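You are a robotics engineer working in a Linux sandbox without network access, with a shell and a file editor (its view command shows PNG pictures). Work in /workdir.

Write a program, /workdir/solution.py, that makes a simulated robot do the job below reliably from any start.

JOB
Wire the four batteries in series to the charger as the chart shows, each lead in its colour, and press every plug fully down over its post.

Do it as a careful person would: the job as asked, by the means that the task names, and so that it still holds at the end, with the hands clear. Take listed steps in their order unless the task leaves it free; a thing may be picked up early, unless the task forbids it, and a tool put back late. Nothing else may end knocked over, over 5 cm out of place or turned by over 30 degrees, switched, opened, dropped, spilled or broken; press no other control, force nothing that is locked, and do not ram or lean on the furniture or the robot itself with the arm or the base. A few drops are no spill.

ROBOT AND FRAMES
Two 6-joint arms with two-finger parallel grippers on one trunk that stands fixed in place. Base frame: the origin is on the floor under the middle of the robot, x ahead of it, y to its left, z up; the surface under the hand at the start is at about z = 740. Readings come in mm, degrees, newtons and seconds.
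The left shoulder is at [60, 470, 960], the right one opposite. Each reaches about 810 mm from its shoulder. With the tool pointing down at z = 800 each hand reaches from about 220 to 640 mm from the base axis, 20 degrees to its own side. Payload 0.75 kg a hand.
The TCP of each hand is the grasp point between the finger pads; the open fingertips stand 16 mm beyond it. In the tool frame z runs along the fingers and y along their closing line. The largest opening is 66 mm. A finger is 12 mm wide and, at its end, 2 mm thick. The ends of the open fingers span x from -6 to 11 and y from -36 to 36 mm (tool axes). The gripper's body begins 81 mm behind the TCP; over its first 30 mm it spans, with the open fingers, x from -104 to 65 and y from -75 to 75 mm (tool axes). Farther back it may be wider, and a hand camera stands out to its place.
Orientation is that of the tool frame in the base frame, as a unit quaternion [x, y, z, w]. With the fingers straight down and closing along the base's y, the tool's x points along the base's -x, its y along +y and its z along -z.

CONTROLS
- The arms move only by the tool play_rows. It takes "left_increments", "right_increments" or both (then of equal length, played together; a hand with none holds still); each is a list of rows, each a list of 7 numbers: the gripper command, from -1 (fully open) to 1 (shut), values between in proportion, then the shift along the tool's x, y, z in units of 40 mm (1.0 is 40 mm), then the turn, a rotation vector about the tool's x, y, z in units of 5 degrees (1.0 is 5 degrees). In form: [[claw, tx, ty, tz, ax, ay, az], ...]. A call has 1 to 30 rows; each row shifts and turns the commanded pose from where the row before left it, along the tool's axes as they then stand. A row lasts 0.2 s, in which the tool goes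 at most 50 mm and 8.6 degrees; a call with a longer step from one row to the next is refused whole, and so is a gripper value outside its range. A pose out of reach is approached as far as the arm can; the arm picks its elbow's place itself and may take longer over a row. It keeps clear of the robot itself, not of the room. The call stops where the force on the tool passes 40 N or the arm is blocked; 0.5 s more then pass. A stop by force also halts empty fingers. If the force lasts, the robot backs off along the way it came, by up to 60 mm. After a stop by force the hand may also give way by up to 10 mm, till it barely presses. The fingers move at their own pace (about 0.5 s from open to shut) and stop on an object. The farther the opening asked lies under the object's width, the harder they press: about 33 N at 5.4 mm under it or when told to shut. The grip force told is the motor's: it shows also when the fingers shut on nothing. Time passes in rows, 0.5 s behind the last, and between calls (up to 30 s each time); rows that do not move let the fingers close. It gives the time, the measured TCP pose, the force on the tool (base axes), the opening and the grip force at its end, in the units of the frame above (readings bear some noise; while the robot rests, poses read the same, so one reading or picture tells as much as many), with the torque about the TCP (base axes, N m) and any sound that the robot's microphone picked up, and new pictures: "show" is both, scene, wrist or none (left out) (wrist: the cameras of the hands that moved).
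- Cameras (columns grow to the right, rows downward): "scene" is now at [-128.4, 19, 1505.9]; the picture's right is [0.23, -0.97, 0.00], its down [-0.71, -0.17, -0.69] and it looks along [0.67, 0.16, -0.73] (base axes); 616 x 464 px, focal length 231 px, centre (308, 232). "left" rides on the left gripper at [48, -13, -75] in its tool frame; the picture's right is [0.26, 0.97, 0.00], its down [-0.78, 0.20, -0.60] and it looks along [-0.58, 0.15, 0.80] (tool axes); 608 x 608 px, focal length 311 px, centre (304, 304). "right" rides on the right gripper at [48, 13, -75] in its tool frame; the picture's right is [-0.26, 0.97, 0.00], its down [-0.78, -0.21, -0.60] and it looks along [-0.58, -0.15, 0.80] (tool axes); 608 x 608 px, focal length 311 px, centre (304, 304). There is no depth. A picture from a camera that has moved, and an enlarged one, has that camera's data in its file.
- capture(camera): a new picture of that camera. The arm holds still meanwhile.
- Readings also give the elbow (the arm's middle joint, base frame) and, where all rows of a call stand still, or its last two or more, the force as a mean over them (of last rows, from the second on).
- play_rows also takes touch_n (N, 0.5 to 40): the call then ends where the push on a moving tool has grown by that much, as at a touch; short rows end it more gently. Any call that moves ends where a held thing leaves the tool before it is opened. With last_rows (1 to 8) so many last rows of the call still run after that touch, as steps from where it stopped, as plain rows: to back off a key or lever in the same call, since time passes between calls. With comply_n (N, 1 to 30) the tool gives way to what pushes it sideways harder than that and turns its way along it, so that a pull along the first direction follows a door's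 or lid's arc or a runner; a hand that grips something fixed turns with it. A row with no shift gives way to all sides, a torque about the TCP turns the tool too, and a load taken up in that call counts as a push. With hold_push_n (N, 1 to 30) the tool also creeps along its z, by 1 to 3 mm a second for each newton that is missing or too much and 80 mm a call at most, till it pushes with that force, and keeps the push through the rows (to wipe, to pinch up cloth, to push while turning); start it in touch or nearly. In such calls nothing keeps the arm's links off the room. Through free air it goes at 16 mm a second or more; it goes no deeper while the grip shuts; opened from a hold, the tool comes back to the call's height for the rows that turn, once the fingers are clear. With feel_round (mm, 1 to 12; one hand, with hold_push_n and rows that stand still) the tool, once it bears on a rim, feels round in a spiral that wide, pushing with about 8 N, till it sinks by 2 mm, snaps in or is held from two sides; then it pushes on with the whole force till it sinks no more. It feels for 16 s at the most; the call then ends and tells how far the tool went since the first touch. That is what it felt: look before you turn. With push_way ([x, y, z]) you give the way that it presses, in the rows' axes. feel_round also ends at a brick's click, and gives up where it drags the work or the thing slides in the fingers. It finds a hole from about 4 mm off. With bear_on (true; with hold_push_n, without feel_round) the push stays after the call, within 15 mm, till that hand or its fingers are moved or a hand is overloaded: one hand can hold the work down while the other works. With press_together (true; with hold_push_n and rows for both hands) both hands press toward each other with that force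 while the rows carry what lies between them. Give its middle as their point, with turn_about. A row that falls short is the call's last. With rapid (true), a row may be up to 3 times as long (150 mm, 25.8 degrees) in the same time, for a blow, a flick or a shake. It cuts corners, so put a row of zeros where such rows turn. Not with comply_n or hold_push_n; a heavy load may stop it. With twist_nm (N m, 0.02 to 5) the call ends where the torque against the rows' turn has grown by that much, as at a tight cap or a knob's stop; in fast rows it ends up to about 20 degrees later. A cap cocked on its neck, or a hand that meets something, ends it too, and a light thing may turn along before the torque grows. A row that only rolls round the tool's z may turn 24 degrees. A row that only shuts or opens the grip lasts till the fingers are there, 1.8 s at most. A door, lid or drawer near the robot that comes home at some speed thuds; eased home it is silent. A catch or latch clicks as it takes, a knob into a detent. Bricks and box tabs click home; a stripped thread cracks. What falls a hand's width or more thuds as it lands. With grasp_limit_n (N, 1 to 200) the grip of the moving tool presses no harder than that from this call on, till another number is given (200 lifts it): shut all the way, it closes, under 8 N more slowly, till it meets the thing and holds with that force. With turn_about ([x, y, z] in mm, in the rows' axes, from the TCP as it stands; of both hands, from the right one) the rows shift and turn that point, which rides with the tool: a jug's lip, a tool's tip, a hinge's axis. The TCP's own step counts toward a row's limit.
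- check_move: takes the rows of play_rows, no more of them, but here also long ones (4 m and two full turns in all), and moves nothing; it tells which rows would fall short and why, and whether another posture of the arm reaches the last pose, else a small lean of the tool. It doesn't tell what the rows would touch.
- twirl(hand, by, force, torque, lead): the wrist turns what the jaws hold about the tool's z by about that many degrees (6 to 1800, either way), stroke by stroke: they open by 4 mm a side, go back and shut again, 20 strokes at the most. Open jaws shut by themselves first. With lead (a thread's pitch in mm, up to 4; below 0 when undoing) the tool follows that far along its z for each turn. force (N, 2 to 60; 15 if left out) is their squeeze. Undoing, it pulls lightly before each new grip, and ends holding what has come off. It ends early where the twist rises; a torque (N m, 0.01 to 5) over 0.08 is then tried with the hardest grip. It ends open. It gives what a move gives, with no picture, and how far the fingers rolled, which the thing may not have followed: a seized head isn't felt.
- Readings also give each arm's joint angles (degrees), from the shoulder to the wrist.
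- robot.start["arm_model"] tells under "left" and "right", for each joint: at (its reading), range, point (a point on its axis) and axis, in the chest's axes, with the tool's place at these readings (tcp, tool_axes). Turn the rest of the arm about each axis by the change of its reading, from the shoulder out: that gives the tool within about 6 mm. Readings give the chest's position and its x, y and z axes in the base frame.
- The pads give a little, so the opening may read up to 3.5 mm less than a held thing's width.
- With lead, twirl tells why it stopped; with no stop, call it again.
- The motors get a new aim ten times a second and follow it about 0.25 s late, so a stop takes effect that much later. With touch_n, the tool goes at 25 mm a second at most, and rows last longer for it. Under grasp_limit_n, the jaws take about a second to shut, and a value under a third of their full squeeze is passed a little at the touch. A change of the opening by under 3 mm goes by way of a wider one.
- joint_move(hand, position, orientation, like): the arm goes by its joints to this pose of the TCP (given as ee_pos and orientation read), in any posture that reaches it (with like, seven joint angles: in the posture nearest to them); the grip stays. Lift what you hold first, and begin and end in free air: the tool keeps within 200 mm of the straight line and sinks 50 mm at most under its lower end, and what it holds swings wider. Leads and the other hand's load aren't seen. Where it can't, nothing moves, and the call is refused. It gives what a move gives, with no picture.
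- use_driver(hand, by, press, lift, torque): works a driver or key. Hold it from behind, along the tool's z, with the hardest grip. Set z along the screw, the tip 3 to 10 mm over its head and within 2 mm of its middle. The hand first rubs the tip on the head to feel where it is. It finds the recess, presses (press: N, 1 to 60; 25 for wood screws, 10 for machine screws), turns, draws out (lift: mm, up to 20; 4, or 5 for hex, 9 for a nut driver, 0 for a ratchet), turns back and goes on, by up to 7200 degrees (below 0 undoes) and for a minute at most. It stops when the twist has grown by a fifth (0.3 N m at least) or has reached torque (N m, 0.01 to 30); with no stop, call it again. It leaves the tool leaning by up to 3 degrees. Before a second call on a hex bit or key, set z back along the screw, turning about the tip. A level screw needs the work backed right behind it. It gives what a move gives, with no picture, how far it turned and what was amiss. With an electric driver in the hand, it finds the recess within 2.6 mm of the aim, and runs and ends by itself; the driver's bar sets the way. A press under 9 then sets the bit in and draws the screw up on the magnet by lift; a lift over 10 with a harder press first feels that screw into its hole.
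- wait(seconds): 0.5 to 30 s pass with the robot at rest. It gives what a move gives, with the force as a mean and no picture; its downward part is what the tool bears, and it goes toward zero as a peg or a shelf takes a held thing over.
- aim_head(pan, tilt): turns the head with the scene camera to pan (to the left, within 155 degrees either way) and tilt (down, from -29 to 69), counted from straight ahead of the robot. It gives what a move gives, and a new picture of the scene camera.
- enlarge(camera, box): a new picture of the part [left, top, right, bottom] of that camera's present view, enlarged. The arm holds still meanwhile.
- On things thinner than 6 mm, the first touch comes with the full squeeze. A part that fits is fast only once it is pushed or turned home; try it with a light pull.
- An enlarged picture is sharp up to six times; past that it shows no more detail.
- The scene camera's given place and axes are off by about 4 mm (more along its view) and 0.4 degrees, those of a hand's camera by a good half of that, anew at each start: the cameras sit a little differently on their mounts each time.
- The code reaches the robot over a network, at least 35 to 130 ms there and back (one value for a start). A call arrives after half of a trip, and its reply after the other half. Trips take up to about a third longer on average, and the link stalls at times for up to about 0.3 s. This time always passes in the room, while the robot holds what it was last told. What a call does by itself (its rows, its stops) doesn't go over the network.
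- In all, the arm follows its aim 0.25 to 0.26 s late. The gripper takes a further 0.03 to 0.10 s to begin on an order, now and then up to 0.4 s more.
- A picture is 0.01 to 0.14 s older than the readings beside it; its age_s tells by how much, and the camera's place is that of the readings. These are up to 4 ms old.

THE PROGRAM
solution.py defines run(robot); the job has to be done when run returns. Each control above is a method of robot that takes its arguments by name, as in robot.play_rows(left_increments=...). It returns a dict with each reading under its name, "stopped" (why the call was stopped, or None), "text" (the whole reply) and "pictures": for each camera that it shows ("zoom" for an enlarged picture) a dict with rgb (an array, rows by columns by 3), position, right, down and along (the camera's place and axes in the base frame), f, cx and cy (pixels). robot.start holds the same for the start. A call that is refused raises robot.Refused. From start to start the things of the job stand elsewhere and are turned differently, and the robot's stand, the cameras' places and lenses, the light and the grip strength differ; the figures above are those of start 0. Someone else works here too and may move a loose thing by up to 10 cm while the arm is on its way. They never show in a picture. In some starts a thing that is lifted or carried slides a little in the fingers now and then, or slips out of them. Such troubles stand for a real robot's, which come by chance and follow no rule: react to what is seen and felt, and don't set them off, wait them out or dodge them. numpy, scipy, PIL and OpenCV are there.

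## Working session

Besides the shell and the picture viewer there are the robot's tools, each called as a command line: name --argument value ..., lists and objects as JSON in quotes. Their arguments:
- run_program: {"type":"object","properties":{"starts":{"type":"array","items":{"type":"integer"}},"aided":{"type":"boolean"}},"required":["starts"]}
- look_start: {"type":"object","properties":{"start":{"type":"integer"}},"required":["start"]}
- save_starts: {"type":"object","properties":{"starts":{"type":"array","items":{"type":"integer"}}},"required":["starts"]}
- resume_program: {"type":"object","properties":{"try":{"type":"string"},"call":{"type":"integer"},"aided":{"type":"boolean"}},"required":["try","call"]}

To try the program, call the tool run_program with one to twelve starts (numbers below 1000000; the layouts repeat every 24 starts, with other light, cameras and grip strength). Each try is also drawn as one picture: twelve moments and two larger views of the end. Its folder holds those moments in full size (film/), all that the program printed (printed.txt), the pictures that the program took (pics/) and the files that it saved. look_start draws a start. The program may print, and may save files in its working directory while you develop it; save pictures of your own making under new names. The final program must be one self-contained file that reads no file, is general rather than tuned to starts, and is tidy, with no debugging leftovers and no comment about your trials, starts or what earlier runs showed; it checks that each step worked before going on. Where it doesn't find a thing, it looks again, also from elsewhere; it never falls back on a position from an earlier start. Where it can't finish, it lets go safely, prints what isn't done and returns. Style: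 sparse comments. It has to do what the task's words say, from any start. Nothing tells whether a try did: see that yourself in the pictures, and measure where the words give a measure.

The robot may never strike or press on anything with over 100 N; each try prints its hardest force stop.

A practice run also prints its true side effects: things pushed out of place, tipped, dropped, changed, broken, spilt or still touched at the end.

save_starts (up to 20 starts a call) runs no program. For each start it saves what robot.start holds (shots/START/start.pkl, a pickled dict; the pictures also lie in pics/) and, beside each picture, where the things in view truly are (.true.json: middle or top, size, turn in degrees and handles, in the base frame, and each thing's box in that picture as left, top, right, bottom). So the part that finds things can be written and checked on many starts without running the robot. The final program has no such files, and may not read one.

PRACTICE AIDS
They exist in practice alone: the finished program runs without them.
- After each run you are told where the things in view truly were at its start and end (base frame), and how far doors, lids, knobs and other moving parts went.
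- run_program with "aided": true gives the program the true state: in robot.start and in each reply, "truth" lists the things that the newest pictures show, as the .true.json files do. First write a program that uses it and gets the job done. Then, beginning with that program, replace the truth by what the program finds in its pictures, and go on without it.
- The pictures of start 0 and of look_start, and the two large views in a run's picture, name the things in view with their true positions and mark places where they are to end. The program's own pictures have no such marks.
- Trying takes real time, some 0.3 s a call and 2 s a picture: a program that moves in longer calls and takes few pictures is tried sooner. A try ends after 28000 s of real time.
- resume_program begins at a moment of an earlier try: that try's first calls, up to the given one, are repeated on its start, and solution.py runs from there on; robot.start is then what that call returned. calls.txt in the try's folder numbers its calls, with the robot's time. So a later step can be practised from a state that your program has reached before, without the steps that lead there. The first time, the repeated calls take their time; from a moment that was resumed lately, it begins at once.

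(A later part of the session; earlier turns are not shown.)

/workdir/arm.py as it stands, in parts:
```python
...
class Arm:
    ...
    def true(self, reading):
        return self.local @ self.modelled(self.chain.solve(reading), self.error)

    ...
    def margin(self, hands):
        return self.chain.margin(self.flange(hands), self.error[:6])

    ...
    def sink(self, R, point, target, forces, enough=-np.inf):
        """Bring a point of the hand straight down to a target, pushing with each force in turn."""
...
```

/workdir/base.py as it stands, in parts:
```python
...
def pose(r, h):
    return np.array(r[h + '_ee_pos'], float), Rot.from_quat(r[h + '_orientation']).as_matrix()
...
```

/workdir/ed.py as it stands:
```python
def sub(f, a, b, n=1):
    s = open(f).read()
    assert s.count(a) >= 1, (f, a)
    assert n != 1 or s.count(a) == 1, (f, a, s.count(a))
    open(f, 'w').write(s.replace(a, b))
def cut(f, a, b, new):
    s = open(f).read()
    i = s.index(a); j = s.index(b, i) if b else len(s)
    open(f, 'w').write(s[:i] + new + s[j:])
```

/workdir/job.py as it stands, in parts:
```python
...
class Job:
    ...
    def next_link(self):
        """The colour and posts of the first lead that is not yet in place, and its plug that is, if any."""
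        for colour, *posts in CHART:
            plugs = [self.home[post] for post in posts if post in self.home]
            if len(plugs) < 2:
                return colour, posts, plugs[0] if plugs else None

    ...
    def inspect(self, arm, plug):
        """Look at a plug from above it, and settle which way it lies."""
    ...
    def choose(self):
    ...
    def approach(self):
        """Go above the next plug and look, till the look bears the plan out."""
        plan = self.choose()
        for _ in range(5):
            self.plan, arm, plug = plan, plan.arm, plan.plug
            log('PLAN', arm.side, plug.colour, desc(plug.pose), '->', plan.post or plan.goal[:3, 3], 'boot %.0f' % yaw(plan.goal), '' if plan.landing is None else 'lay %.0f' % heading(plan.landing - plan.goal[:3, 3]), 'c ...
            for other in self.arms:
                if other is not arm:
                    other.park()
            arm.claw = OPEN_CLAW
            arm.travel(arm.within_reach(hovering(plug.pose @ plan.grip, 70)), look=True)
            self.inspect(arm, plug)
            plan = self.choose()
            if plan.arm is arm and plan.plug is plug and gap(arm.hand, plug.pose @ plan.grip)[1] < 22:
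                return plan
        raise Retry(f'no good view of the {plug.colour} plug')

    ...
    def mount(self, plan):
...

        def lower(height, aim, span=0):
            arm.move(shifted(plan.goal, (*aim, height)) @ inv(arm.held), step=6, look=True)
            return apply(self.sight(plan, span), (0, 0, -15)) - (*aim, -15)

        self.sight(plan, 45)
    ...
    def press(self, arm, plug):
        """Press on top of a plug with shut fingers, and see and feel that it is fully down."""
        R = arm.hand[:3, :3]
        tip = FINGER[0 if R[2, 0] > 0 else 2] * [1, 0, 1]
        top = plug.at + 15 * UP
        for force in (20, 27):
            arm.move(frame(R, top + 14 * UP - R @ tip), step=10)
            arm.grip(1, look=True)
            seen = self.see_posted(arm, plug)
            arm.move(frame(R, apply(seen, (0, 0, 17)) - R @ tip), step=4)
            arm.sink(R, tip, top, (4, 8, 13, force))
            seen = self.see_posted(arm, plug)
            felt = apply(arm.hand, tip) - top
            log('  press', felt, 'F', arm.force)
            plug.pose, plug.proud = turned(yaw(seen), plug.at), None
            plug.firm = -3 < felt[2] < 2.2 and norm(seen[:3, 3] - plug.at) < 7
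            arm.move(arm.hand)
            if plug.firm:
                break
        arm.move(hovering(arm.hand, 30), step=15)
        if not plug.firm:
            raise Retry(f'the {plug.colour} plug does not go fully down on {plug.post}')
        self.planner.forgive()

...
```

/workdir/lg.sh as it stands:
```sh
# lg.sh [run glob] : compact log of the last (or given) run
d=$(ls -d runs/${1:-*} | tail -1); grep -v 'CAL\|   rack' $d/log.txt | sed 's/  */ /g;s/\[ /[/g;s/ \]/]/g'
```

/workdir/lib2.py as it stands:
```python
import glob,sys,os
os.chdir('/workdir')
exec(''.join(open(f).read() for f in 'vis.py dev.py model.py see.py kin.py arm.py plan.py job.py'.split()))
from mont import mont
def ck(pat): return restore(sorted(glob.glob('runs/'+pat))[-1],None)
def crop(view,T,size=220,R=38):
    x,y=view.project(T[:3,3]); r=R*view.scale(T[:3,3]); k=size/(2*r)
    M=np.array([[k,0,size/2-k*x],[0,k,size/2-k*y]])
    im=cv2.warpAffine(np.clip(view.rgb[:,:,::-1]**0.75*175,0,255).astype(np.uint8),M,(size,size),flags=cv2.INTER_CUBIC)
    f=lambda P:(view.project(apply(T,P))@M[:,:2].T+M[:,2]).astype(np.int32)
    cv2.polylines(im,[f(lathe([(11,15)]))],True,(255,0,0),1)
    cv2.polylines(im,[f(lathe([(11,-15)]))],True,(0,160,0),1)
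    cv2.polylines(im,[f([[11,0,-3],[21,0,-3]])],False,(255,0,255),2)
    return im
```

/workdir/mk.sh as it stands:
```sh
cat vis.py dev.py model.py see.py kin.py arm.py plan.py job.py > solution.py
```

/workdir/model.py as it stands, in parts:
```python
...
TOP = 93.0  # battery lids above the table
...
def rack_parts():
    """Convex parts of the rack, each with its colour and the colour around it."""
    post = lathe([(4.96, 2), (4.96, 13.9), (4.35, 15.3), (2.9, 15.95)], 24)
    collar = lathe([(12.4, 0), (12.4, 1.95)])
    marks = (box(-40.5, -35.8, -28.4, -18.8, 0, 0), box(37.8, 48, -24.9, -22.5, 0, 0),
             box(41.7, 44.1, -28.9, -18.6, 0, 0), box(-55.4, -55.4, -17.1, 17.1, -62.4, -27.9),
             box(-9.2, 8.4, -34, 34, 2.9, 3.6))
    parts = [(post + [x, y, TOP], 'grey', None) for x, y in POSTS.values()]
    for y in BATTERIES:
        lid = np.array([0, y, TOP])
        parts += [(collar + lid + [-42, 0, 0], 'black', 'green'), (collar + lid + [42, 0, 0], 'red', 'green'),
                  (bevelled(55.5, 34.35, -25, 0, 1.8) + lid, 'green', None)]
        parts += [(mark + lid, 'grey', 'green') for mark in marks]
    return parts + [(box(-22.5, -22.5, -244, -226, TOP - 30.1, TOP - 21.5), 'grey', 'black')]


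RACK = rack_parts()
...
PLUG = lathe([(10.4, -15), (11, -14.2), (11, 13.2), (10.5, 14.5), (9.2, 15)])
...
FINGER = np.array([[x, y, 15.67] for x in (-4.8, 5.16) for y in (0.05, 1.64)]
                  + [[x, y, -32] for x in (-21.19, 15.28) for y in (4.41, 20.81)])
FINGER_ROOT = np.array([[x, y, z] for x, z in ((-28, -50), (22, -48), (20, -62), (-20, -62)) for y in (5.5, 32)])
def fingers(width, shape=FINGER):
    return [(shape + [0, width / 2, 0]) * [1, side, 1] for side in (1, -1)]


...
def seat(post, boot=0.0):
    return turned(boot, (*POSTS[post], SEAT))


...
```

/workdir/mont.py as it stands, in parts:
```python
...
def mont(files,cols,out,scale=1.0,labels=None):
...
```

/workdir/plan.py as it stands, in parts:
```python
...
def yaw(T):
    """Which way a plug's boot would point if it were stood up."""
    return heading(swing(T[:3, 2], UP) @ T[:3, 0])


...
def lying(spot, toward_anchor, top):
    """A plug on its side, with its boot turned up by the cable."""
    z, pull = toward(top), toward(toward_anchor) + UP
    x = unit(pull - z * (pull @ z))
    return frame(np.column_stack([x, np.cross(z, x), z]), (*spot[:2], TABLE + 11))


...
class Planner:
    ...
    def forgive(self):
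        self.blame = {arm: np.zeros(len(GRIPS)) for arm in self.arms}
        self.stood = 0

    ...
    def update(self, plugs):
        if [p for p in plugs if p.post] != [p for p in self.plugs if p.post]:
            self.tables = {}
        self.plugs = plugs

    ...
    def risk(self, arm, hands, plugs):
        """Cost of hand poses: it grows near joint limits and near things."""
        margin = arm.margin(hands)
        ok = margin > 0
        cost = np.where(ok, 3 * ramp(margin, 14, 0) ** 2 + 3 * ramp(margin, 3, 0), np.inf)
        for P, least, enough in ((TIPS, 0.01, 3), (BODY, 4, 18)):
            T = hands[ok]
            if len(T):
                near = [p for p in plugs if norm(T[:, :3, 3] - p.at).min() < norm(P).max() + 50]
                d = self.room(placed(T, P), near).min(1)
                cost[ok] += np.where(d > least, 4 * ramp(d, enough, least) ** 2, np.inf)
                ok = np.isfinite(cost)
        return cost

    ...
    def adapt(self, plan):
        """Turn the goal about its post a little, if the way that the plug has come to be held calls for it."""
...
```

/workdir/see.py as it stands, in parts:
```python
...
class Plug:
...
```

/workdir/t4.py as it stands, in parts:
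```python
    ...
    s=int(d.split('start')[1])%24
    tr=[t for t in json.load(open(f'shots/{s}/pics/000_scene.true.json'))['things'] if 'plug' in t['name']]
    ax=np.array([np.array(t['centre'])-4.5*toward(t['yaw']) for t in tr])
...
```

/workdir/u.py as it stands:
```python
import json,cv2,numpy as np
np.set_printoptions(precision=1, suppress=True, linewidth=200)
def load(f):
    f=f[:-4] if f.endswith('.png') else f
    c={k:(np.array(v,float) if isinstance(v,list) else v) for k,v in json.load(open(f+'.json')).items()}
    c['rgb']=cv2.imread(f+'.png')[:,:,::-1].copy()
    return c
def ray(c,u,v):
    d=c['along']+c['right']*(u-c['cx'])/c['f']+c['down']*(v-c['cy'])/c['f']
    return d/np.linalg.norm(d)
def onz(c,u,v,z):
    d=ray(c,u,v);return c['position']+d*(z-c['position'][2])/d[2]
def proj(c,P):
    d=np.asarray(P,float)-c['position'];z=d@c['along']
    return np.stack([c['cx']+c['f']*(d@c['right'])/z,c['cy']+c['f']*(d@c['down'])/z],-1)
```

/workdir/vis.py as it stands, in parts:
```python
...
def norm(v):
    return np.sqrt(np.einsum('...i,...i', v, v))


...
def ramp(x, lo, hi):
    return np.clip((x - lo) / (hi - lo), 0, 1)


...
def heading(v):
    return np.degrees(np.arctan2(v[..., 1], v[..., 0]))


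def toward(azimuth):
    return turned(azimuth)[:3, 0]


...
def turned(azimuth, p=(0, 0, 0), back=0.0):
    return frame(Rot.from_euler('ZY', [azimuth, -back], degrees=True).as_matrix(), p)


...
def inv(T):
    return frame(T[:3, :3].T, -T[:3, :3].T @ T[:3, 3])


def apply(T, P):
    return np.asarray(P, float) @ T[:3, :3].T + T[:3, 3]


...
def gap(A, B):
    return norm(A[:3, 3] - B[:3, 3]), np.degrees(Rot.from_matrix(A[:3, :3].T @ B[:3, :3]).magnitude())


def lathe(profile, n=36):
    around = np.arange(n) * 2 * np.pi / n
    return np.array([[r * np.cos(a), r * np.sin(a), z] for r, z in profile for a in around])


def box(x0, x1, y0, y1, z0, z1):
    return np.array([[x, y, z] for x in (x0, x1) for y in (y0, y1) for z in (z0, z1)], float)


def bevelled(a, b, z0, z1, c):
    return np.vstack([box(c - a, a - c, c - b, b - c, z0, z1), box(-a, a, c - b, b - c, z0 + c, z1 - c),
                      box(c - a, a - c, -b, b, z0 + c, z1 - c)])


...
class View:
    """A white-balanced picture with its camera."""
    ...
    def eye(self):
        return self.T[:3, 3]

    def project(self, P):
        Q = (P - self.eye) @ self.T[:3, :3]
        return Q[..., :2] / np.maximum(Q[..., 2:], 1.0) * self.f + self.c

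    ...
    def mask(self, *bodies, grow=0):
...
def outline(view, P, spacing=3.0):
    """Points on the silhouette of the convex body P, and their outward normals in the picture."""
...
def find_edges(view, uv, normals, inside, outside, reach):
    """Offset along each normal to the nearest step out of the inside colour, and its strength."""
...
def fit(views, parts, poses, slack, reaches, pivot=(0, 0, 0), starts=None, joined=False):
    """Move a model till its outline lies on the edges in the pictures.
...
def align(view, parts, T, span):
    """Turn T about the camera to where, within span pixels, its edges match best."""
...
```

View /workdir/runs/033_start52/film.png

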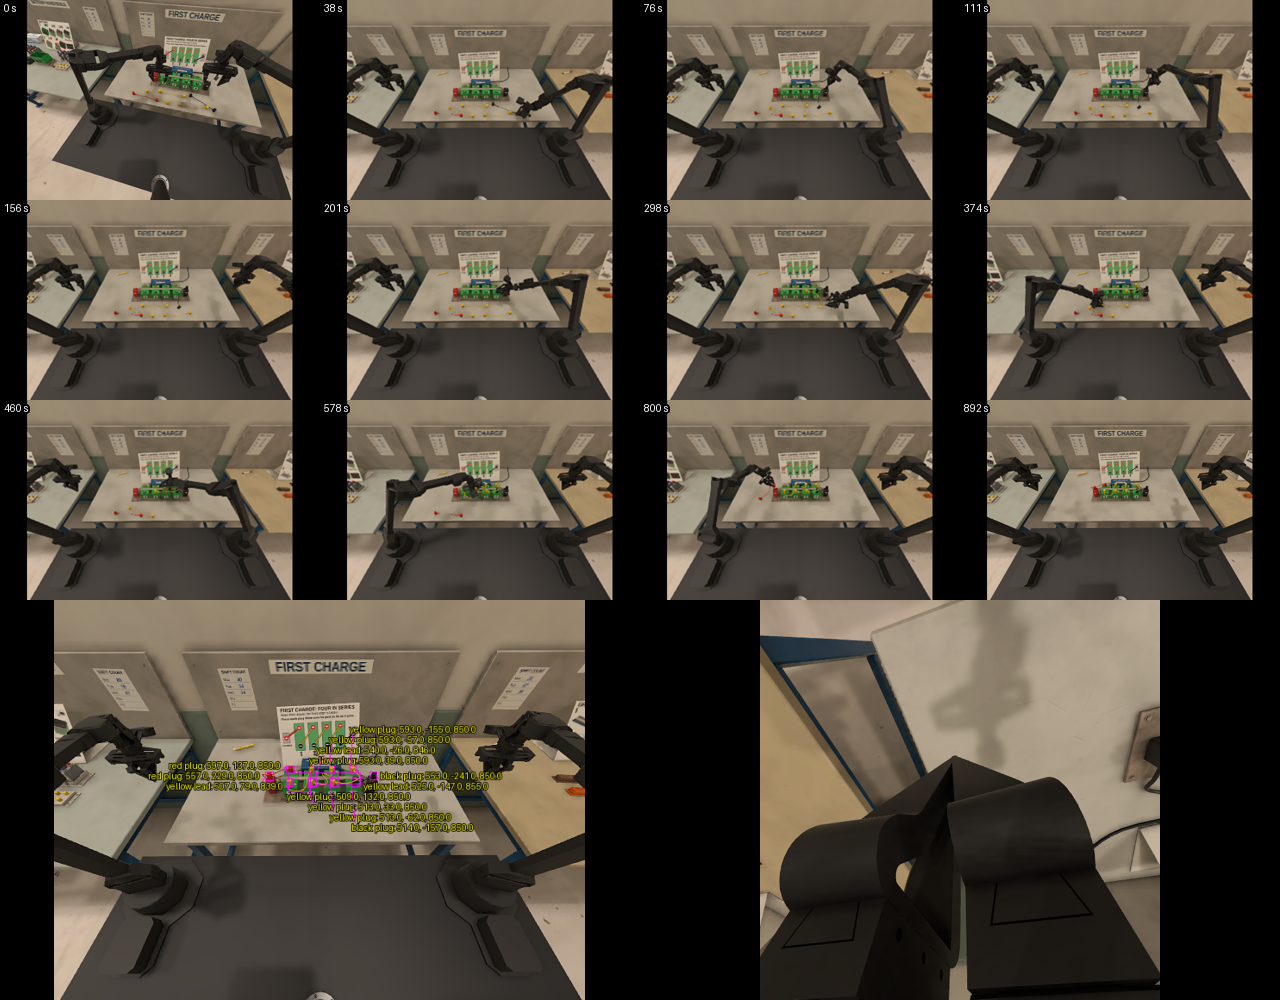

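```bash
cd /workdir && awk '($1>=16&&$1<=31)||($1>=41&&$1<=48&&0)||($1==328)||($1==352)||($1>=368&&$1<=372)' runs/033*/log.txt | grep -E 'rack|CAL' | sed 's/  */ /g;s/\[ /[/g;s/ \]/]/g' | cut -c1-150; ls runs/033*/pics | grep png | head -50 | tr '\n' ' '; cat runs/033*/pics/020*.json; head -20 runs/033*/calls.txt
```

```text
 16 rack right [-0. -0.6 -0.6] [-0.3 0.3 0.1] [[83.6 489.]]
 16 CAL right [14. 63. 36. 28. 92. -103.] [0.2 0.8 0.5 -0.2 -0.3 -0.1] 1 [0.3 0.1 -0.2 -2.4 -1.2 1. 0.2 4.8 -0.2 0.2 0.3 0.]
 17 rack right [1. 1. 0.5] [-0.1 1. 0.3] [[77.3 479.]]
 17 CAL right [14. 63. 37. 28. 90. -104.] [-1.4 -0.2 0.1 -0.2 -1.3 -0.4] 4 [0.3 0.1 -0.2 -2.4 -1.2 1. 0.2 4.8 -0.2 0.2 0.3 0.]
 25 rack right [-0. -0.1 -2.2] [2.4 -0.3 0.4] [[69.2 223.]]
 25 CAL right [14. 66. 26. 28. 100. -100.] [-1.6 2.6 2.2 -2.6 -1. -0.8] 18 [0.3 0.1 -0.2 -2.4 -1.2 1. 0.2 4.8 -0.2 0.2 0.3 0.]
 31 rack right [-0. -0.4 -1.4] [0.3 -0.8 0.3] [[47.4 154.]]
 31 rack right [-0. -0.4 -1.4] [0.3 -0.8 0.3] [[47.4 154.]]
 31 RETRY the rack is not in sight
 328 rack left [0.3 0.9 1.1] [0.3 0.5 -0.3] [[53.8 202.]]
 328 rack left [0.3 0.9 1.1] [0.3 0.5 -0.3] [[53.8 202.]]
 328 RETRY the rack is not in sight
 352 rack left [0.5 -2.3 -3.5] [-1.3 2.2 -0.6] [[58.5 647.]]
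 352 rack left [-1. -0.9 -2.7] [1.7 7.4 1.4] [[76.4 727.]]
 352 CAL left [-13. 43. 81. -63. 46. 95.] [-12.7 4. 2.8 -0.9 -12.7 -0.5] 441 [1.4 -0.1 0.1 -2.5 0.8 1.1 5.6 -1.7 -0.4 -0.5 0.8 0.7]
 352 RETRY the rack is not in sight
 369 rack left [-0.4 -0.3 4.7] [0.2 -1.2 0.3] [[109.7 359.]]
 369 CAL left [-8. 65. 39. -47. 92. 108.] [2.1 -1.2 -1.2 -0.2 1.2 -0.3] 5 [1.4 -0.1 0.1 -2.5 0.8 1.1 5.6 -1.7 -0.4 -0.5 0.8 0.7]
 370 rack left [-0.3 -0.1 -0.] [0. -0. -0.] [[109.5 411.]]
 370 CAL left [-11. 62. 45. -45. 86. 109.] [1.5 -0.7 -0.8 -0.3 1. -0.2] 4 [1.3 -0.1 0.2 -2.5 0.7 0.9 6.7 -1.1 -0.3 -0.3 1. 0.4]
 371 rack left [0. 0.3 0.] [0.1 -0.1 0.1] [[108.8 423.]]
 371 CAL left [-11. 61. 46. -46. 85. 109.] [1.6 -1. -0.8 -0.3 1.1 -0.3] 5 [1.3 -0.1 0.2 -2.5 0.7 0.9 6.7 -1.1 -0.3 -0.3 1. 0.4]
 372 rack left [-0.2 -0.1 1.5] [0.4 1.4 0.2] [[72.1 349.]]
 372 CAL left [-11. 62. 47. -46. 84. 109.] [0.6 -0.7 -2.3 -0.7 -0.3 -0.5] 4 [1.3 -0.1 0.2 -2.5 0.7 0.9 6.7 -1.1 -0.3 -0.3 1. 0.4]
000_left.png 000_right.png 000_scene.png 004_scene.png 005_zoom.png 006_zoom.png 007_zoom.png 008_right.png 010_right.png 011_right.png 014_right.png 017_right.png 018_right.png 020_right.png 021_right.png 022_right.png 032_right.png 039_right.png 047_zoom.png 048_zoom.png 049_zoom.png 050_right.png 053_right.png 061_right.png 067_zoom.png 068_zoom.png 069_zoom.png 072_right.png 074_right.png 081_right.png 087_zoom.png 088_zoom.png 089_zoom.png 092_right.png 093_right.png 094_right.png 096_right.png 098_right.png 099_right.png 101_right.png 102_right.png 103_right.png 111_right.png 117_right.png 122_zoom.png 123_zoom.png 124_zoom.png 127_right.png 128_right.png 129_right.png {"position": [583.5, -319.2, 933.0], "right": [-0.9527, -0.2412, 0.185], "down": [0.0568, 0.4568, 0.8877], "along": [-0.2985, 0.8562, -0.4215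], "f": 311.4, "cx": 304.0, "cy": 304.0, "age_s": 0.027}1 4.6 s play_rows
2 8.6 s play_rows
3 9.8 s aim_head
4 9.9 s enlarge
5 10.0 s enlarge
6 10.0 s enlarge
7 32.1 s play_rows
8 34.9 s play_rows
9 36.3 s play_rows
10 38.0 s play_rows
11 39.8 s play_rows
12 46.4 s play_rows
13 50.8 s play_rows
14 53.0 s play_rows
15 54.4 s play_rows
16 55.6 s play_rows
17 57.2 s play_rows
18 58.8 s play_rows
19 60.0 s play_rows
20 61.1 s play_rows
```

```bash
cd /workdir && ls runs/033*/pics | grep png | tail -42 | tr '\n' ' '; cat mont.py; python3 - <<'EOF'
import glob,cv2
from mont import mont
d=glob.glob('runs/033*')[0]
fs=sorted(glob.glob(d+'/pics/*left.png'))
import json
sel=[d+'/pics/%03d_right.png'%i for i in (20,32,39)]
for f in fs:
    j=json.load(open(f[:-4]+'.json'))
    if j['position'][0]>470 and j['position'][1]>200: sel.append(f)
print([s[-13:] for s in sel])
sel=sel[:7]+sel[-4:-3]
mont([cv2.rotate(cv2.imread(f),cv2.ROTATE_180) for f in sel],4,'viz/a.png',0.55,[s[-13:] for s in sel])
EOF
```

```text
386_left.png 387_left.png 388_left.png 389_left.png 390_left.png 391_left.png 392_left.png 393_left.png 394_left.png 395_left.png 403_zoom.png 404_zoom.png 405_zoom.png 406_left.png 407_left.png 408_left.png 410_left.png 413_left.png 414_left.png 416_left.png 417_left.png 418_left.png 425_left.png 431_left.png 436_zoom.png 437_zoom.png 438_zoom.png 440_left.png 441_left.png 443_left.png 444_left.png 446_left.png 448_left.png 449_left.png 450_left.png 451_left.png 452_left.png 461_left.png 467_left.png 472_zoom.png 473_zoom.png 474_zoom.png import sys,cv2,numpy as np
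def mont(files,cols,out,scale=1.0,labels=None):
    ims=[cv2.imread(f) if isinstance(f,str) else f for f in files]
    ims=[cv2.resize(i,None,fx=scale,fy=scale,interpolation=cv2.INTER_AREA if scale<1 else cv2.INTER_CUBIC) for i in ims]
    h=max(i.shape[0] for i in ims);w=max(i.shape[1] for i in ims)
    rows=(len(ims)+cols-1)//cols
    M=np.zeros((rows*h,cols*w,3),np.uint8)
    for k,i in enumerate(ims):
        i=i.copy()
        if labels: cv2.putText(i,str(labels[k]),(4,16),0,0.55,(255,0,255),2)
        M[k//cols*h:k//cols*h+i.shape[0],k%cols*w:k%cols*w+i.shape[1]]=i
    cv2.imwrite(out,M)
if __name__=='__main__':
    import os
    mont(sys.argv[4:],int(sys.argv[2]),sys.argv[1],float(sys.argv[3]),[os.path.basename(f)[:-4] for f in sys.argv[4:]])
['020_right.png', '032_right.png', '039_right.png', '/369_left.png', '/370_left.png', '/386_left.png', '/387_left.png', '/388_left.png', '/389_left.png', '/390_left.png', '/391_left.png', '/392_left.png', '/393_left.png', '/394_left.png', '/395_left.png', '/413_left.png', '/414_left.png', '/416_left.png', '/417_left.png', '/418_left.png', '/425_left.png', '/431_left.png', '/440_left.png', '/441_left.png', '/443_left.png', '/444_left.png', '/446_left.png', '/448_left.png', '/449_left.png', '/450_left.png', '/451_left.png', '/452_left.png', '/461_left.png', '/467_left.png']
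```

View /workdir/viz/a.png

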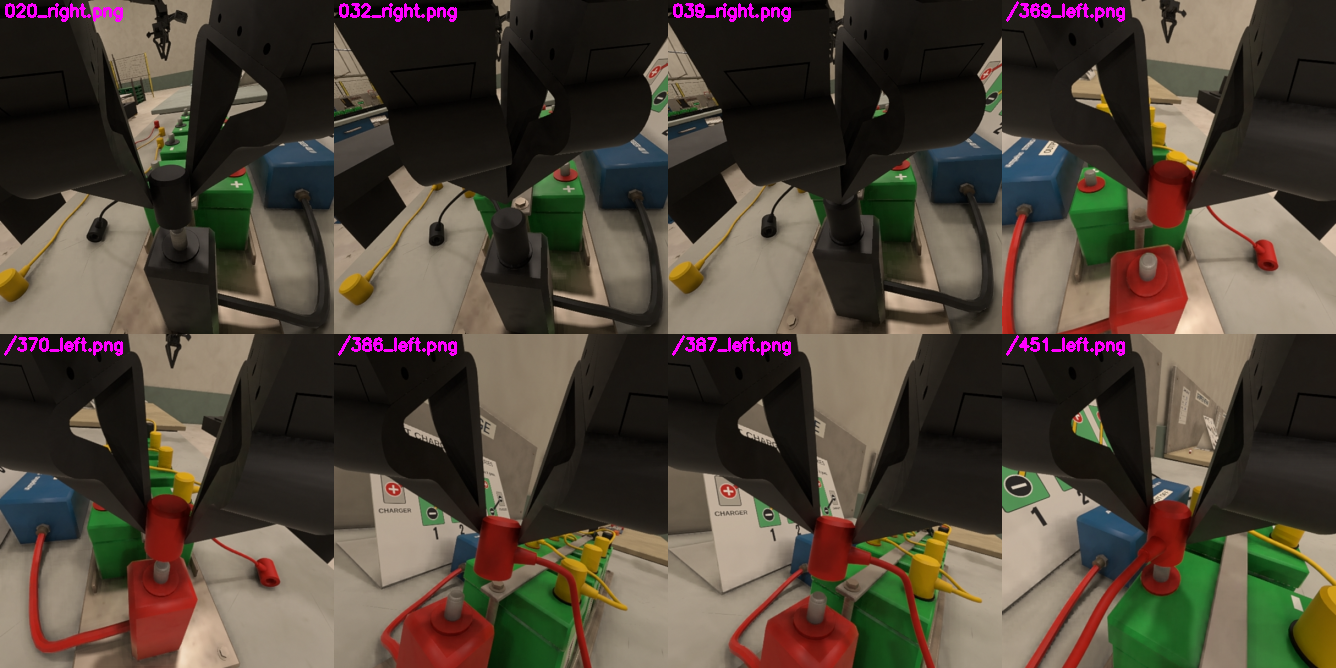

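```bash
cd /workdir && cat > t20.py <<'EOF'
exec(open('lib2.py').read())
from u import load
from scipy.optimize import least_squares
data=[]
for run in ('033','032'):
    job=ck(run+'*/ck_0006_plan*')[0]; arms={a.side:a for a in job.arms}
    last=ck(run+'*/ck_*_plan*')[0]; arms={a.side:a for a in last.arms}
    for f in sorted(glob.glob('runs/'+run+'*/pics/*t.png')):
        side='left' if 'left' in f else 'right'; arm=arms[side]; arm.local=np.eye(4)
        pic=load(f); v=View(pic); reading=v.T@inv(arm.camera)
        sgn=1 if side=='left' else -1
        c=apply(job.rack,(0,235*sgn,TOP-20)); v.T=arm.true(reading)@arm.camera
        uv=v.project(c)
        if norm(c-v.eye)>260 or (c-v.eye)@v.T[:3,2]<40 or abs(uv-304).max()>260: continue
        hand=arm.true(reading)@arm.tips
        v.hidden=v.mask(*(apply(hand,P) for w in (0,21,46) for P in fingers(w)+fingers(w,np.vstack([FINGER[4:],FINGER_ROOT]))),grow=3)
        start=align(v,RACK,job.rack,30)
        (seen,),score=fit([v],RACK,[job.rack],(10,2.5),(14,10,8,5,3,2,2),(0,235*sgn,TOP),[start])
        if score[0,0]>170:
            v.T=inv(seen)@v.T; data.append((f,v,sgn)); print(f[5:8],f[-13:],score[0],v.eye)
def block(p,sgn): return bevelled(p[0],p[1],4,TOP+p[2],p[3])+[p[4],sgn*(235+p[5]),0]
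for sgn,col in ((1,'red'),(-1,'black')):
    p=np.array([23,21,0,2.5,0,0.])
    for reach in (8,5,3,3):
        obs=[]
        for f,v,s in data:
            if s!=sgn: continue
            pts,n=outline(v,block(p,sgn)); uv=v.project(pts); k=(uv>5).all(1)&(uv<602).all(1)
            if not k.any(): continue
            e,w=find_edges(v,uv[k],n[k],col,None,reach); g=w>.5
            obs.append((v,uv[k][g]+e[g,None]*n[k][g],n[k][g]))
        def res(q): return np.concatenate([((v.project(block(q,sgn))@n.T).max(0)-(u*n).sum(1)) for v,u,n in obs]+[(q-p)*.5])
        r=least_squares(res,p,loss='cauchy',f_scale=1); p=r.x
    print(col,np.round(p,2).tolist(),len(r.fun),np.median(abs(r.fun)))
    ims=[] if sgn==1 else ims
    for f,v,s in [d for d in data if d[2]==sgn][::4][:4]:
        im=np.clip(v.rgb[:,:,::-1]**0.75*175,0,255).astype(np.uint8).copy()
        for q in v.project(outline(v,block(p,sgn),6)[0]): cv2.circle(im,tuple(np.round(q).astype(int)),1,(255,255,0),-1)
        ims.append(im[::-1,::-1][200:,:])
mont(ims,4,'viz/a.png',0.55)
EOF
python3 t20.py 2>&1 | tail -40
```

```text
033 /280_left.png [306.8 789. ] [-137.7  131.6  203.9]
033 /281_left.png [390.4 912. ] [-118.6  130.5  196.9]
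033 /282_left.png [380.7 816. ] [-116.6  132.9  190.8]
033 /283_left.png [351.5 734. ] [-115.9  132.9  185.4]
033 /285_left.png [319.6 645. ] [-116.6  132.9  174.9]
033 /294_left.png [384.2 972. ] [-117.1  132.   206.5]
033 /300_left.png [334.8 763. ] [-117.1  132.9  190.2]
032 086_right.png [ 303.1 1354. ] [ -73.3 -298.4  162. ]
032 088_right.png [ 250.1 1282. ] [ -73.1 -296.4  154.8]
032 091_right.png [ 221.1 1166. ] [ -71.7 -296.9  150. ]
032 093_right.png [ 176. 1021.] [ -73.1 -296.3  139.8]
032 109_right.png [ 253.3 1263. ] [ -74.9 -293.3  151.8]
032 114_right.png [ 326.4 1427. ] [ -77.  -298.   168.3]
032 120_right.png [ 241.5 1234. ] [ -74.  -295.9  152.1]
032 132_right.png [336.9 809. ] [ -89.4 -247.6  235.6]
032 135_right.png [279. 621.] [ -74.8 -242.3  206.4]
032 142_right.png [217.3 481. ] [ -75.8 -243.6  192.3]
032 351_right.png [190.7 361. ] [  24.3 -162.   245.2]
red [22.52, 20.53, -1.68, 4.95, 1.69, 1.36] 789 0.15869987804757457
black [21.96, 19.79, -0.26, 3.87, -0.35, 0.05] 845 0.4308836897534718
```

View /workdir/viz/a.png

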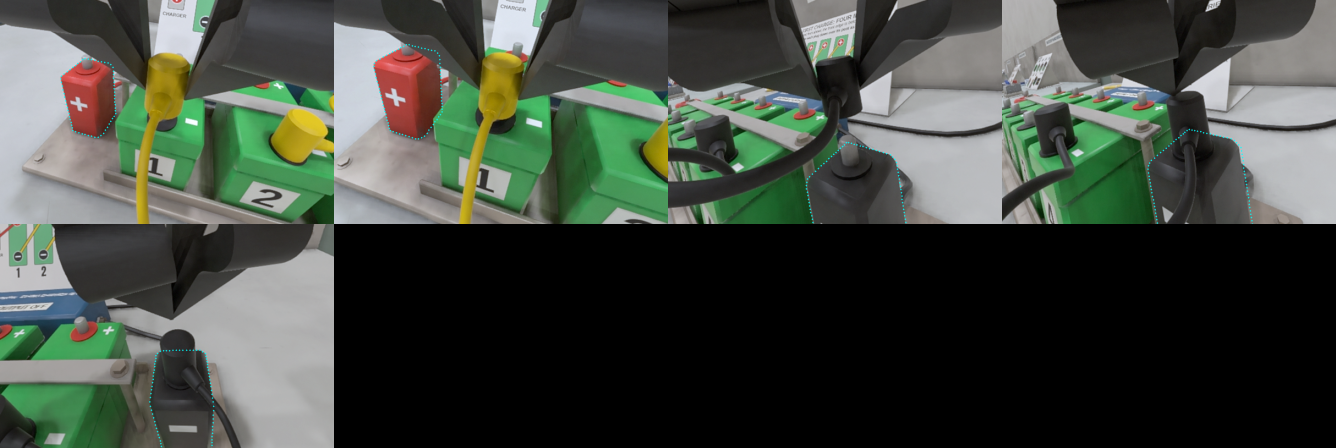

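```bash
cd /workdir && python3 - <<'EOF'
from ed import *
sub('model.py', '''    return parts + [(box(-22.5''', '''    for colour, y in (('red', 235), ('black', -235)):
        parts.append((bevelled(22.2, 20.1, 4, TOP - 0.3, 4) + [0, y, 0], colour, None))
    return parts + [(box(-22.5''')
EOF
cat > t21.py <<'EOF'
exec(open('lib2.py').read())
from u import load
run=sys.argv[1]
last=ck(run+'*/ck_*_plan*')[0]; arms={a.side:a for a in last.arms}; rack=last.rack
ims=[]
for i,w in [(int(x.split(':')[0]),float(x.split(':')[1])) for x in sys.argv[2:]]:
    f=glob.glob('runs/%s*/pics/%03d_*t.png'%(run,i))[0]
    side='left' if 'left' in f else 'right'; arm=arms[side]; arm.local=np.eye(4); sgn=1 if side=='left' else -1
    v=View(load(f)); reading=v.T@inv(arm.camera); v.T=arm.true(reading)@arm.camera; hand=arm.true(reading)@arm.tips
    v.hidden=v.mask(*(apply(hand,P) for P in fingers(w)+fingers(w,np.vstack([FINGER[4:],FINGER_ROOT]))),grow=2)
    v.hidden|=v.mask(apply(hand,lathe([(14,-5),(14,25)])) if w else apply(rack@seat('charger +' if sgn>0 else 'charger -'),PLUG),grow=2)
    for parts in (RACK[:-3]+RACK[-1:],RACK):
        (seen,),score=fit([v],parts,[rack],(10,2.5),(14,10,8,5,3,2,2),(0,235*sgn,TOP),[align(v,parts,rack,45)])
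        print(i,score[0],apply(seen,(0,235*sgn,TOP))-apply(rack,(0,235*sgn,TOP)),Rot.from_matrix(seen[:3,:3]@rack[:3,:3].T).as_rotvec(degrees=True),end=' | ')
    print()
    im=np.clip(v.rgb[:,:,::-1]**0.75*175,0,255).astype(np.uint8).copy()
    for P,_,_ in RACK:
        for q in v.project(outline(v,apply(seen,P),6)[0]):
            if 0<q.min() and q.max()<607 and not v.hidden[int(q[1]),int(q[0])]: cv2.circle(im,tuple(np.round(q).astype(int)),1,(255,255,0),-1)
    ims.append(im[::-1,::-1][230:,100:520])
mont(ims,4,'viz/a.png',0.8)
EOF
python3 t21.py 033 20:21 32:0 39:0 369:21 370:21 386:21 387:21 395:21
```

```text
20 [ 88.8 405. ] [-0.8  0.2 -0.2] [ 0.1  0.  -0.1] | 20 [150.8 558. ] [-0.9  1.  -0.9] [ 0.3  0.3 -0.2] | 
32 [ 69.1 218. ] [ 0.1  0.4 -2.6] [2.1 0.6 0.4] | 32 [138.5 357. ] [-0.7  0.9 -1. ] [ 0.6  0.6 -0.1] | 
39 [ 45.5 168. ] [-1.1 -5.5  5.6] [-0.   2.9 -0.2] | 39 [126.4 318. ] [-0.5  0.9 -1.1] [ 0.8  0.6 -0.2] | 
369 [125.1 362. ] [1.2 0.9 0.7] [ 0.1 -0.5 -0.2] | 369 [216.6 483. ] [ 0.9 -0.1 -1.3] [-0.4 -1.1  0.1] | 
370 [ 39.1 279. ] [-0.7 -5.8 -8.5] [-1.9 -4.2  2.2] | 370 [166.1 545. ] [ 0.9  0.1 -1.2] [-0.6 -0.4 -0.1] | 
386 [ 153. 1142.] [2.  1.9 0.1] [ 0.4 -2.   0.1] | 386 [ 210.7 1317. ] [ 2.   1.5 -0.4] [ 0.3 -0.7  0.2] | 
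387 [ 183. 1112.] [1.1 2.7 0.2] [0.3 0.5 0.2] | 387 [ 236.8 1270. ] [ 1.3  2.4 -0. ] [0.2 0.4 0.1] | 
395 [  64.6 1085. ] [ 0.1  3.7 -2.9] [0.9 2.8 1.4] | 395 [ 136.5 1225. ] [1.1 2.2 0.1] [0.9 0.7 0.6] | 
```

View /workdir/viz/a.png

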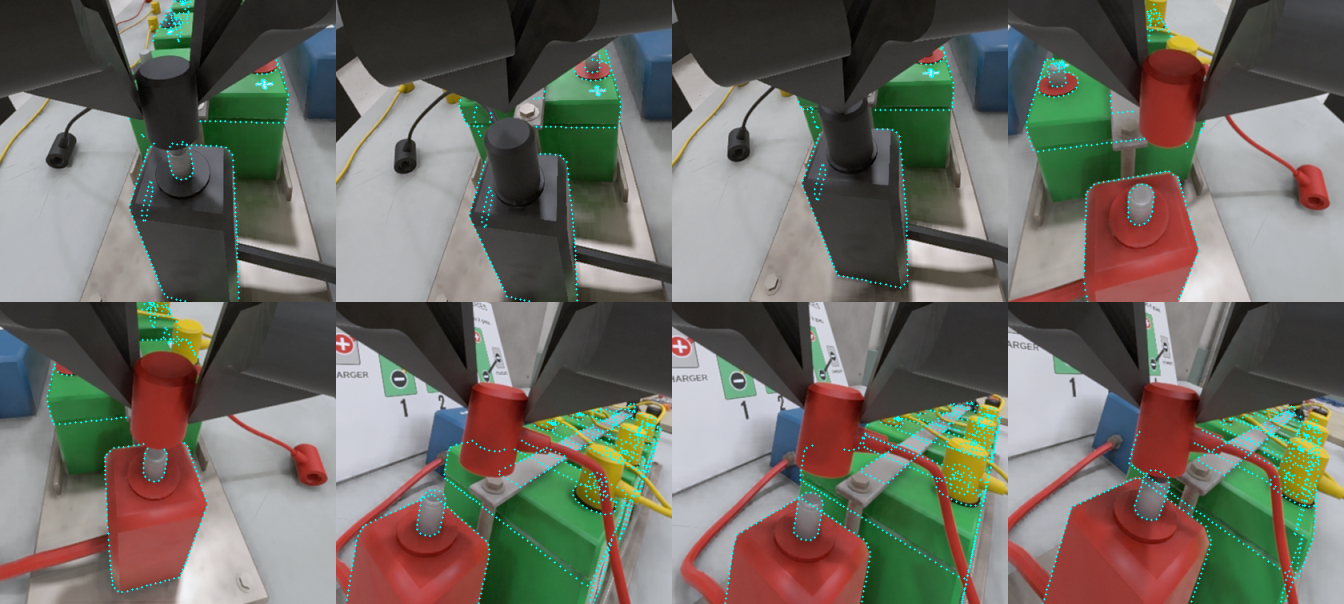

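```bash
cd /workdir && sh lg.sh '033*' | awk '$1>=269&&$1<=314' | grep -v 'proud\|survey' | cut -c1-150;  grep -c . runs/033*/log.txt; sh lg.sh '033*' | grep -E 'foot|near|width|held' | awk '{c[$2]++} END{for(k in c) print k,c[k]}'
```

```text
 269 FREE 1 - D 160 az -147 p[384. 46. 751.] tilt 90 boot 72/-2 top rel -51 share 0.66 link 0.97
 269 route room 54 n 38
 269 PLAN left yellow p[384. 46. 751.] tilt 90 boot 72/-2 -> 2 + boot -160 cost 5.2 grip az 90 tilt 55 [-64. 50. 91. 66. 25. 78.]
 271 inspect 0.72 p[381.2 45.3 745.9] tilt 90 boot 68/-12 off [-2.8 -0.7 -5.1]
 271 route room 56 n 36
 272 near 28 80/103 p[384. 46. 751.] tilt 88 boot 68/-7 miss [4.6 0.2 -26.5]
 273 near 0 102/128 p[384. 46. 751.] tilt 90 boot 68/-6 miss [1.9 -0.2 -0.3]
 274 width 20.1
 275 held [7.7 -0.2 16.6] [-47.6 1.3 -31.8] 75/98
 277 held [7.7 0.1 16.5] [-47.3 1.4 -32.3] 53/94
 277 foot [-4.3 0.7 59.7] lean [0.3 -0.9] F [-10. 4.5 -0.4]
 278 held [8.3 -0.4 15.3] [-49. 0.8 -29.7] 58/101
 278 foot [-0.4 -0.9 28.4] lean [0.6 -0.4] F [-6.4 3.5 1.9]
 279 held [8.2 -0.3 15.9] [-48.5 0.6 -30.4] 59/100
 279 foot [0.9 1.1 23.6] lean [0.1 -0.3] F [-2.1 1. 2.7]
 280 held [8.4 -0.4 15.5] [-49.5 1. -28.8] 64/97
 280 foot [0.8 2.8 19.4] lean [-0.1 -3.6] F [1.7 -1.2 2.7]
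 280 margin -4.085108351484347 [-41. 53. 66. 73. 2. -71.] 7/8
 280 RETRY the left arm cannot go that way
 289 FREE 1 - D 165 az -145 p[384.4 36.4 751.] tilt 90 boot 58/32 top rel -67 share 0.71 link 0.97
 289 route room 53 n 36
 289 PLAN left yellow p[384.4 36.4 751.] tilt 90 boot 58/32 -> 2 + boot -180 cost 4.9 grip az 120 tilt 50 [-64. 50. 95. 92. 20. 67.]
 291 inspect 0.72 p[381.8 35.9 747.4] tilt 90 boot 59/31 off [-2.6 -0.5 -3.6]
 291 route room 53 n 34
 292 near 28 74/97 p[384.4 36.4 751.] tilt 89 boot 58/29 miss [11.6 5. -27.]
 293 near 0 95/126 p[384.4 36.4 751.] tilt 88 boot 57/26 miss [0.5 2.1 0.3]
 294 width 20.3
 295 held [8.3 -0.3 17.1] [-43.9 0.2 -36.8] 74/102
 297 held [8.6 -0.3 16.5] [-43.7 -0.9 -37.1] 69/102
 297 foot [-2.4 2.6 61.1] lean [-0.3 -0.8] F [-13.4 7.6 0.]
 298 held [8.9 -0.5 15.4] [-44. 0.6 -36.6] 62/100
 298 foot [-0.5 -0.1 30.1] lean [0.1 -0.5] F [-8.6 4.2 2.1]
 299 held [8.7 -0.5 16.5] [-43.2 -1.1 -37.7] 64/99
 299 foot [-0.1 1.1 20.3] lean [-0.1 0.5] F [-6.8 2.8 1.3]
 300 held [8.4 -0.5 16.7] [-42.8 -0. -38.1] 71/100
 300 foot [-0.6 0.2 11.3] lean [1.1 0.4] F [15.2 -9.2 -3.1]
 301 held [8.5 -0.5 16.5] [-43.8 -1. -36.9] 67/102
 301 foot [-0.6 0.3 10.] lean [-0.2 -1.7] F [-12.2 7.2 4.2]
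 302 sink 2 [-0.5 0.1 5.7] [-12.7 8. 4.9]
 303 sink 4 [-0.1 -0.1 3.5] [-1. 1.3 11.7]
 304 sink 6 [-0.2 0.1 -0.3] [1.6 0.3 12.6]
 308 posted 2 + [-0.5 0.4 0.2] lean [1.4 -1.3] 94/127 core 1.00
 310 sink 4 [0.7 -0.2 0.4] [-10. 5.6 7.6]
 311 sink 8 [0.3 0.2 -0.] [3.5 -2.5 8.7]
 312 sink 13 [-0.2 2.2 -0.2] [4.1 -2.4 10.3]
 313 sink 20 [0.4 1.7 -0.7] [-13.5 7.2 24.9]
 314 posted 2 + [-0.6 -0.2 -0.6] lean [0.6 -3.6] 81/112 core 1.00
 314 press [-0.3 1.5 -0.] F [-8.7 6.3 26.1]
687
near 28
foot 71
held 86
width 13
```

```bash
cd /workdir && python3 - <<'EOF'
from ed import *
sub('plan.py', "+ 3 * ramp(margin, 3, 0), np.inf)", "+ 4 * ramp(margin, 4, 0), np.inf)")
sub('job.py', '''        def lower(height, aim, span=0):
''', '''        def lower(height, aim, span=0):
            if arm.margin(plan.goal @ inv(arm.held)) < 0.5:
                self.planner.adapt(plan)
''')
sub('job.py', '''            self.inspect(arm, plug)
            plan = self.choose()
''', '''            before = plug.pose.copy()
            self.inspect(arm, plug)
            if gap(before, plug.pose)[1] > 5:
                plan = self.choose()
''')
sub('job.py', "arm.sink(R, tip, top, (4, 8, 13, force))", "arm.sink(R, tip, top, (5, 12, force))")
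EOF
sh mk.sh; cat > t22.py <<'EOF'
exec(open('lib2.py').read())
import json
base=ck('033*/ck_0006_plan*')[0]
rng=np.random.default_rng(1)
for s in [int(x) for x in sys.argv[1].split(',')]:
    job=ck('033*/ck_0006_plan*')[0]; job.above=lambda p:[]
    th=json.load(open(f'shots/{s}/pics/000_scene.true.json'))['things']
    P=[Plug(t['name'].split()[0],turned(t['yaw'],np.array(t['centre'])-4.5*toward(t['yaw'])+[6,0,0])) for t in th if 'plug' in t['name']]
    for a in P:
        a.mate=min((b for b in P if b is not a and b.colour==a.colour),key=lambda b:norm(b.at-apply(a.pose,(220,0,0))),default=None)
        if a.mate: a.cable=np.linspace(a.at,a.mate.at,30)
    out=[]
    for k in range(14):
        job.plugs=P; job.planner.update(list(P)); job.planner.tables={} if k==0 else job.planner.tables
        job.planner.plugs=[]; job.planner.update(list(P))
        if not job.next_link(): break
        try: p=job.choose()
        except Retry as e: out.append(str(e)); break
        imp=sum(b.max() for b in job.planner.blame.values())
        out.append('%s%s %.0f%s'%(p.arm.side[0],(p.post or 'TABLE').replace('charger','C').replace(' ',''),p.cost,'!' if imp else ''))
        A=p.plug; A.pose=p.goal.copy() if p.post else turned(yaw(p.goal),(*p.goal[:2,3],755))
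        if A.post: out[-1]+='RELAY'
        if p.post: A.post=p.post; A.firm=True; job.home[p.post]=A; job.planner.forgive()
        if p.landing is not None and A.mate:
            a=heading(p.landing-A.at)
            A.mate.pose=lying(A.at+165*toward(a),a+180,yaw(p.goal)+rng.uniform(-20,20)) if p.post else turned(a+180,A.at+220*toward(a))
            A.cable=A.mate.cable=np.linspace(A.at,A.mate.at,30)
    print(s,len(P),' | '.join(out),flush=True)
EOF
nohup python3 t22.py 0,1,2,3,4,5,6,7,8,9,10,11,12,13,14,15,16,17,18,19,20,21,22,23 > dry.txt 2>&1 &
```

```text
(no output)
```

run_program --starts '[53]'

```text
start 53: the program ran to its end; ended at 806 s after 392 calls; force stops 1, the hardest at 43 N; side effects: none; picture: runs/034_start53/film.png
truly, at the start (base frame, mm): red lead middle [447.0, 306.0, 746.0]; red plug middle [472.0, 408.0, 755.0], turned -107.0 degrees; red plug middle [411.0, 206.0, 755.0], turned 73.0 degrees; yellow lead middle [358.0, 156.0, 746.0]; yellow plug middle [339.0, 259.0, 755.0], turned -77.0 degrees; yellow plug middle [386.0, 54.0, 755.0], turned 103.0 degrees; yellow lead middle [409.0, 33.0, 746.0]; yellow plug middle [382.0, 135.0, 755.0], turned -78.0 degrees; yellow plug middle [428.0, -71.0, 755.0], turned 103.0 degrees; yellow lead middle [358.0, -176.0, 746.0]; yellow plug middle [384.0, -73.0, 755.0], turned -102.0 degrees; yellow plug middle [342.0, -280.0, 755.0], turned 79.0 degrees; black lead middle [331.0, -266.0, 745.0]; black plug middle [322.0, -161.0, 755.0], turned -89.0 degrees; black plug middle [330.0, -371.0, 755.0], turned 93.0 degrees
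truly, at the end (base frame, mm): red lead middle [568.0, 170.0, 843.0]; red plug middle [552.0, 221.0, 850.0], turned -127.0 degrees; red plug middle [594.0, 136.0, 850.0], turned 132.0 degrees; yellow lead middle [506.0, 77.0, 842.0]; yellow plug middle [509.0, 133.0, 850.0], turned 179.0 degrees; yellow plug middle [593.0, 38.0, 850.0], turned 178.0 degrees; yellow lead middle [540.0, -27.0, 845.0]; yellow plug middle [513.0, 33.0, 850.0], turned -96.0 degrees; yellow plug middle [593.0, -57.0, 850.0], turned 174.0 degrees; yellow lead middle [522.0, -150.0, 846.0]; yellow plug middle [512.0, -62.0, 850.0], turned -97.0 degrees; yellow plug middle [593.0, -155.0, 850.0], turned -142.0 degrees; black lead middle [534.0, -203.0, 863.0]; black plug middle [553.0, -241.0, 850.0], turned 115.0 degrees; black plug middle [515.0, -157.0, 850.0], turned -69.0 degrees
Starting the step anew: the right arm stopped: stopped in row 5 (right hand): the force on the tool passed its limit at 43 N (the readings are from after the stop); the commanded pose is now the measured one
Starting the step anew: the rack is not in sight
Starting the step anew: the rack is not in sight
All plugs are down on their posts.
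```

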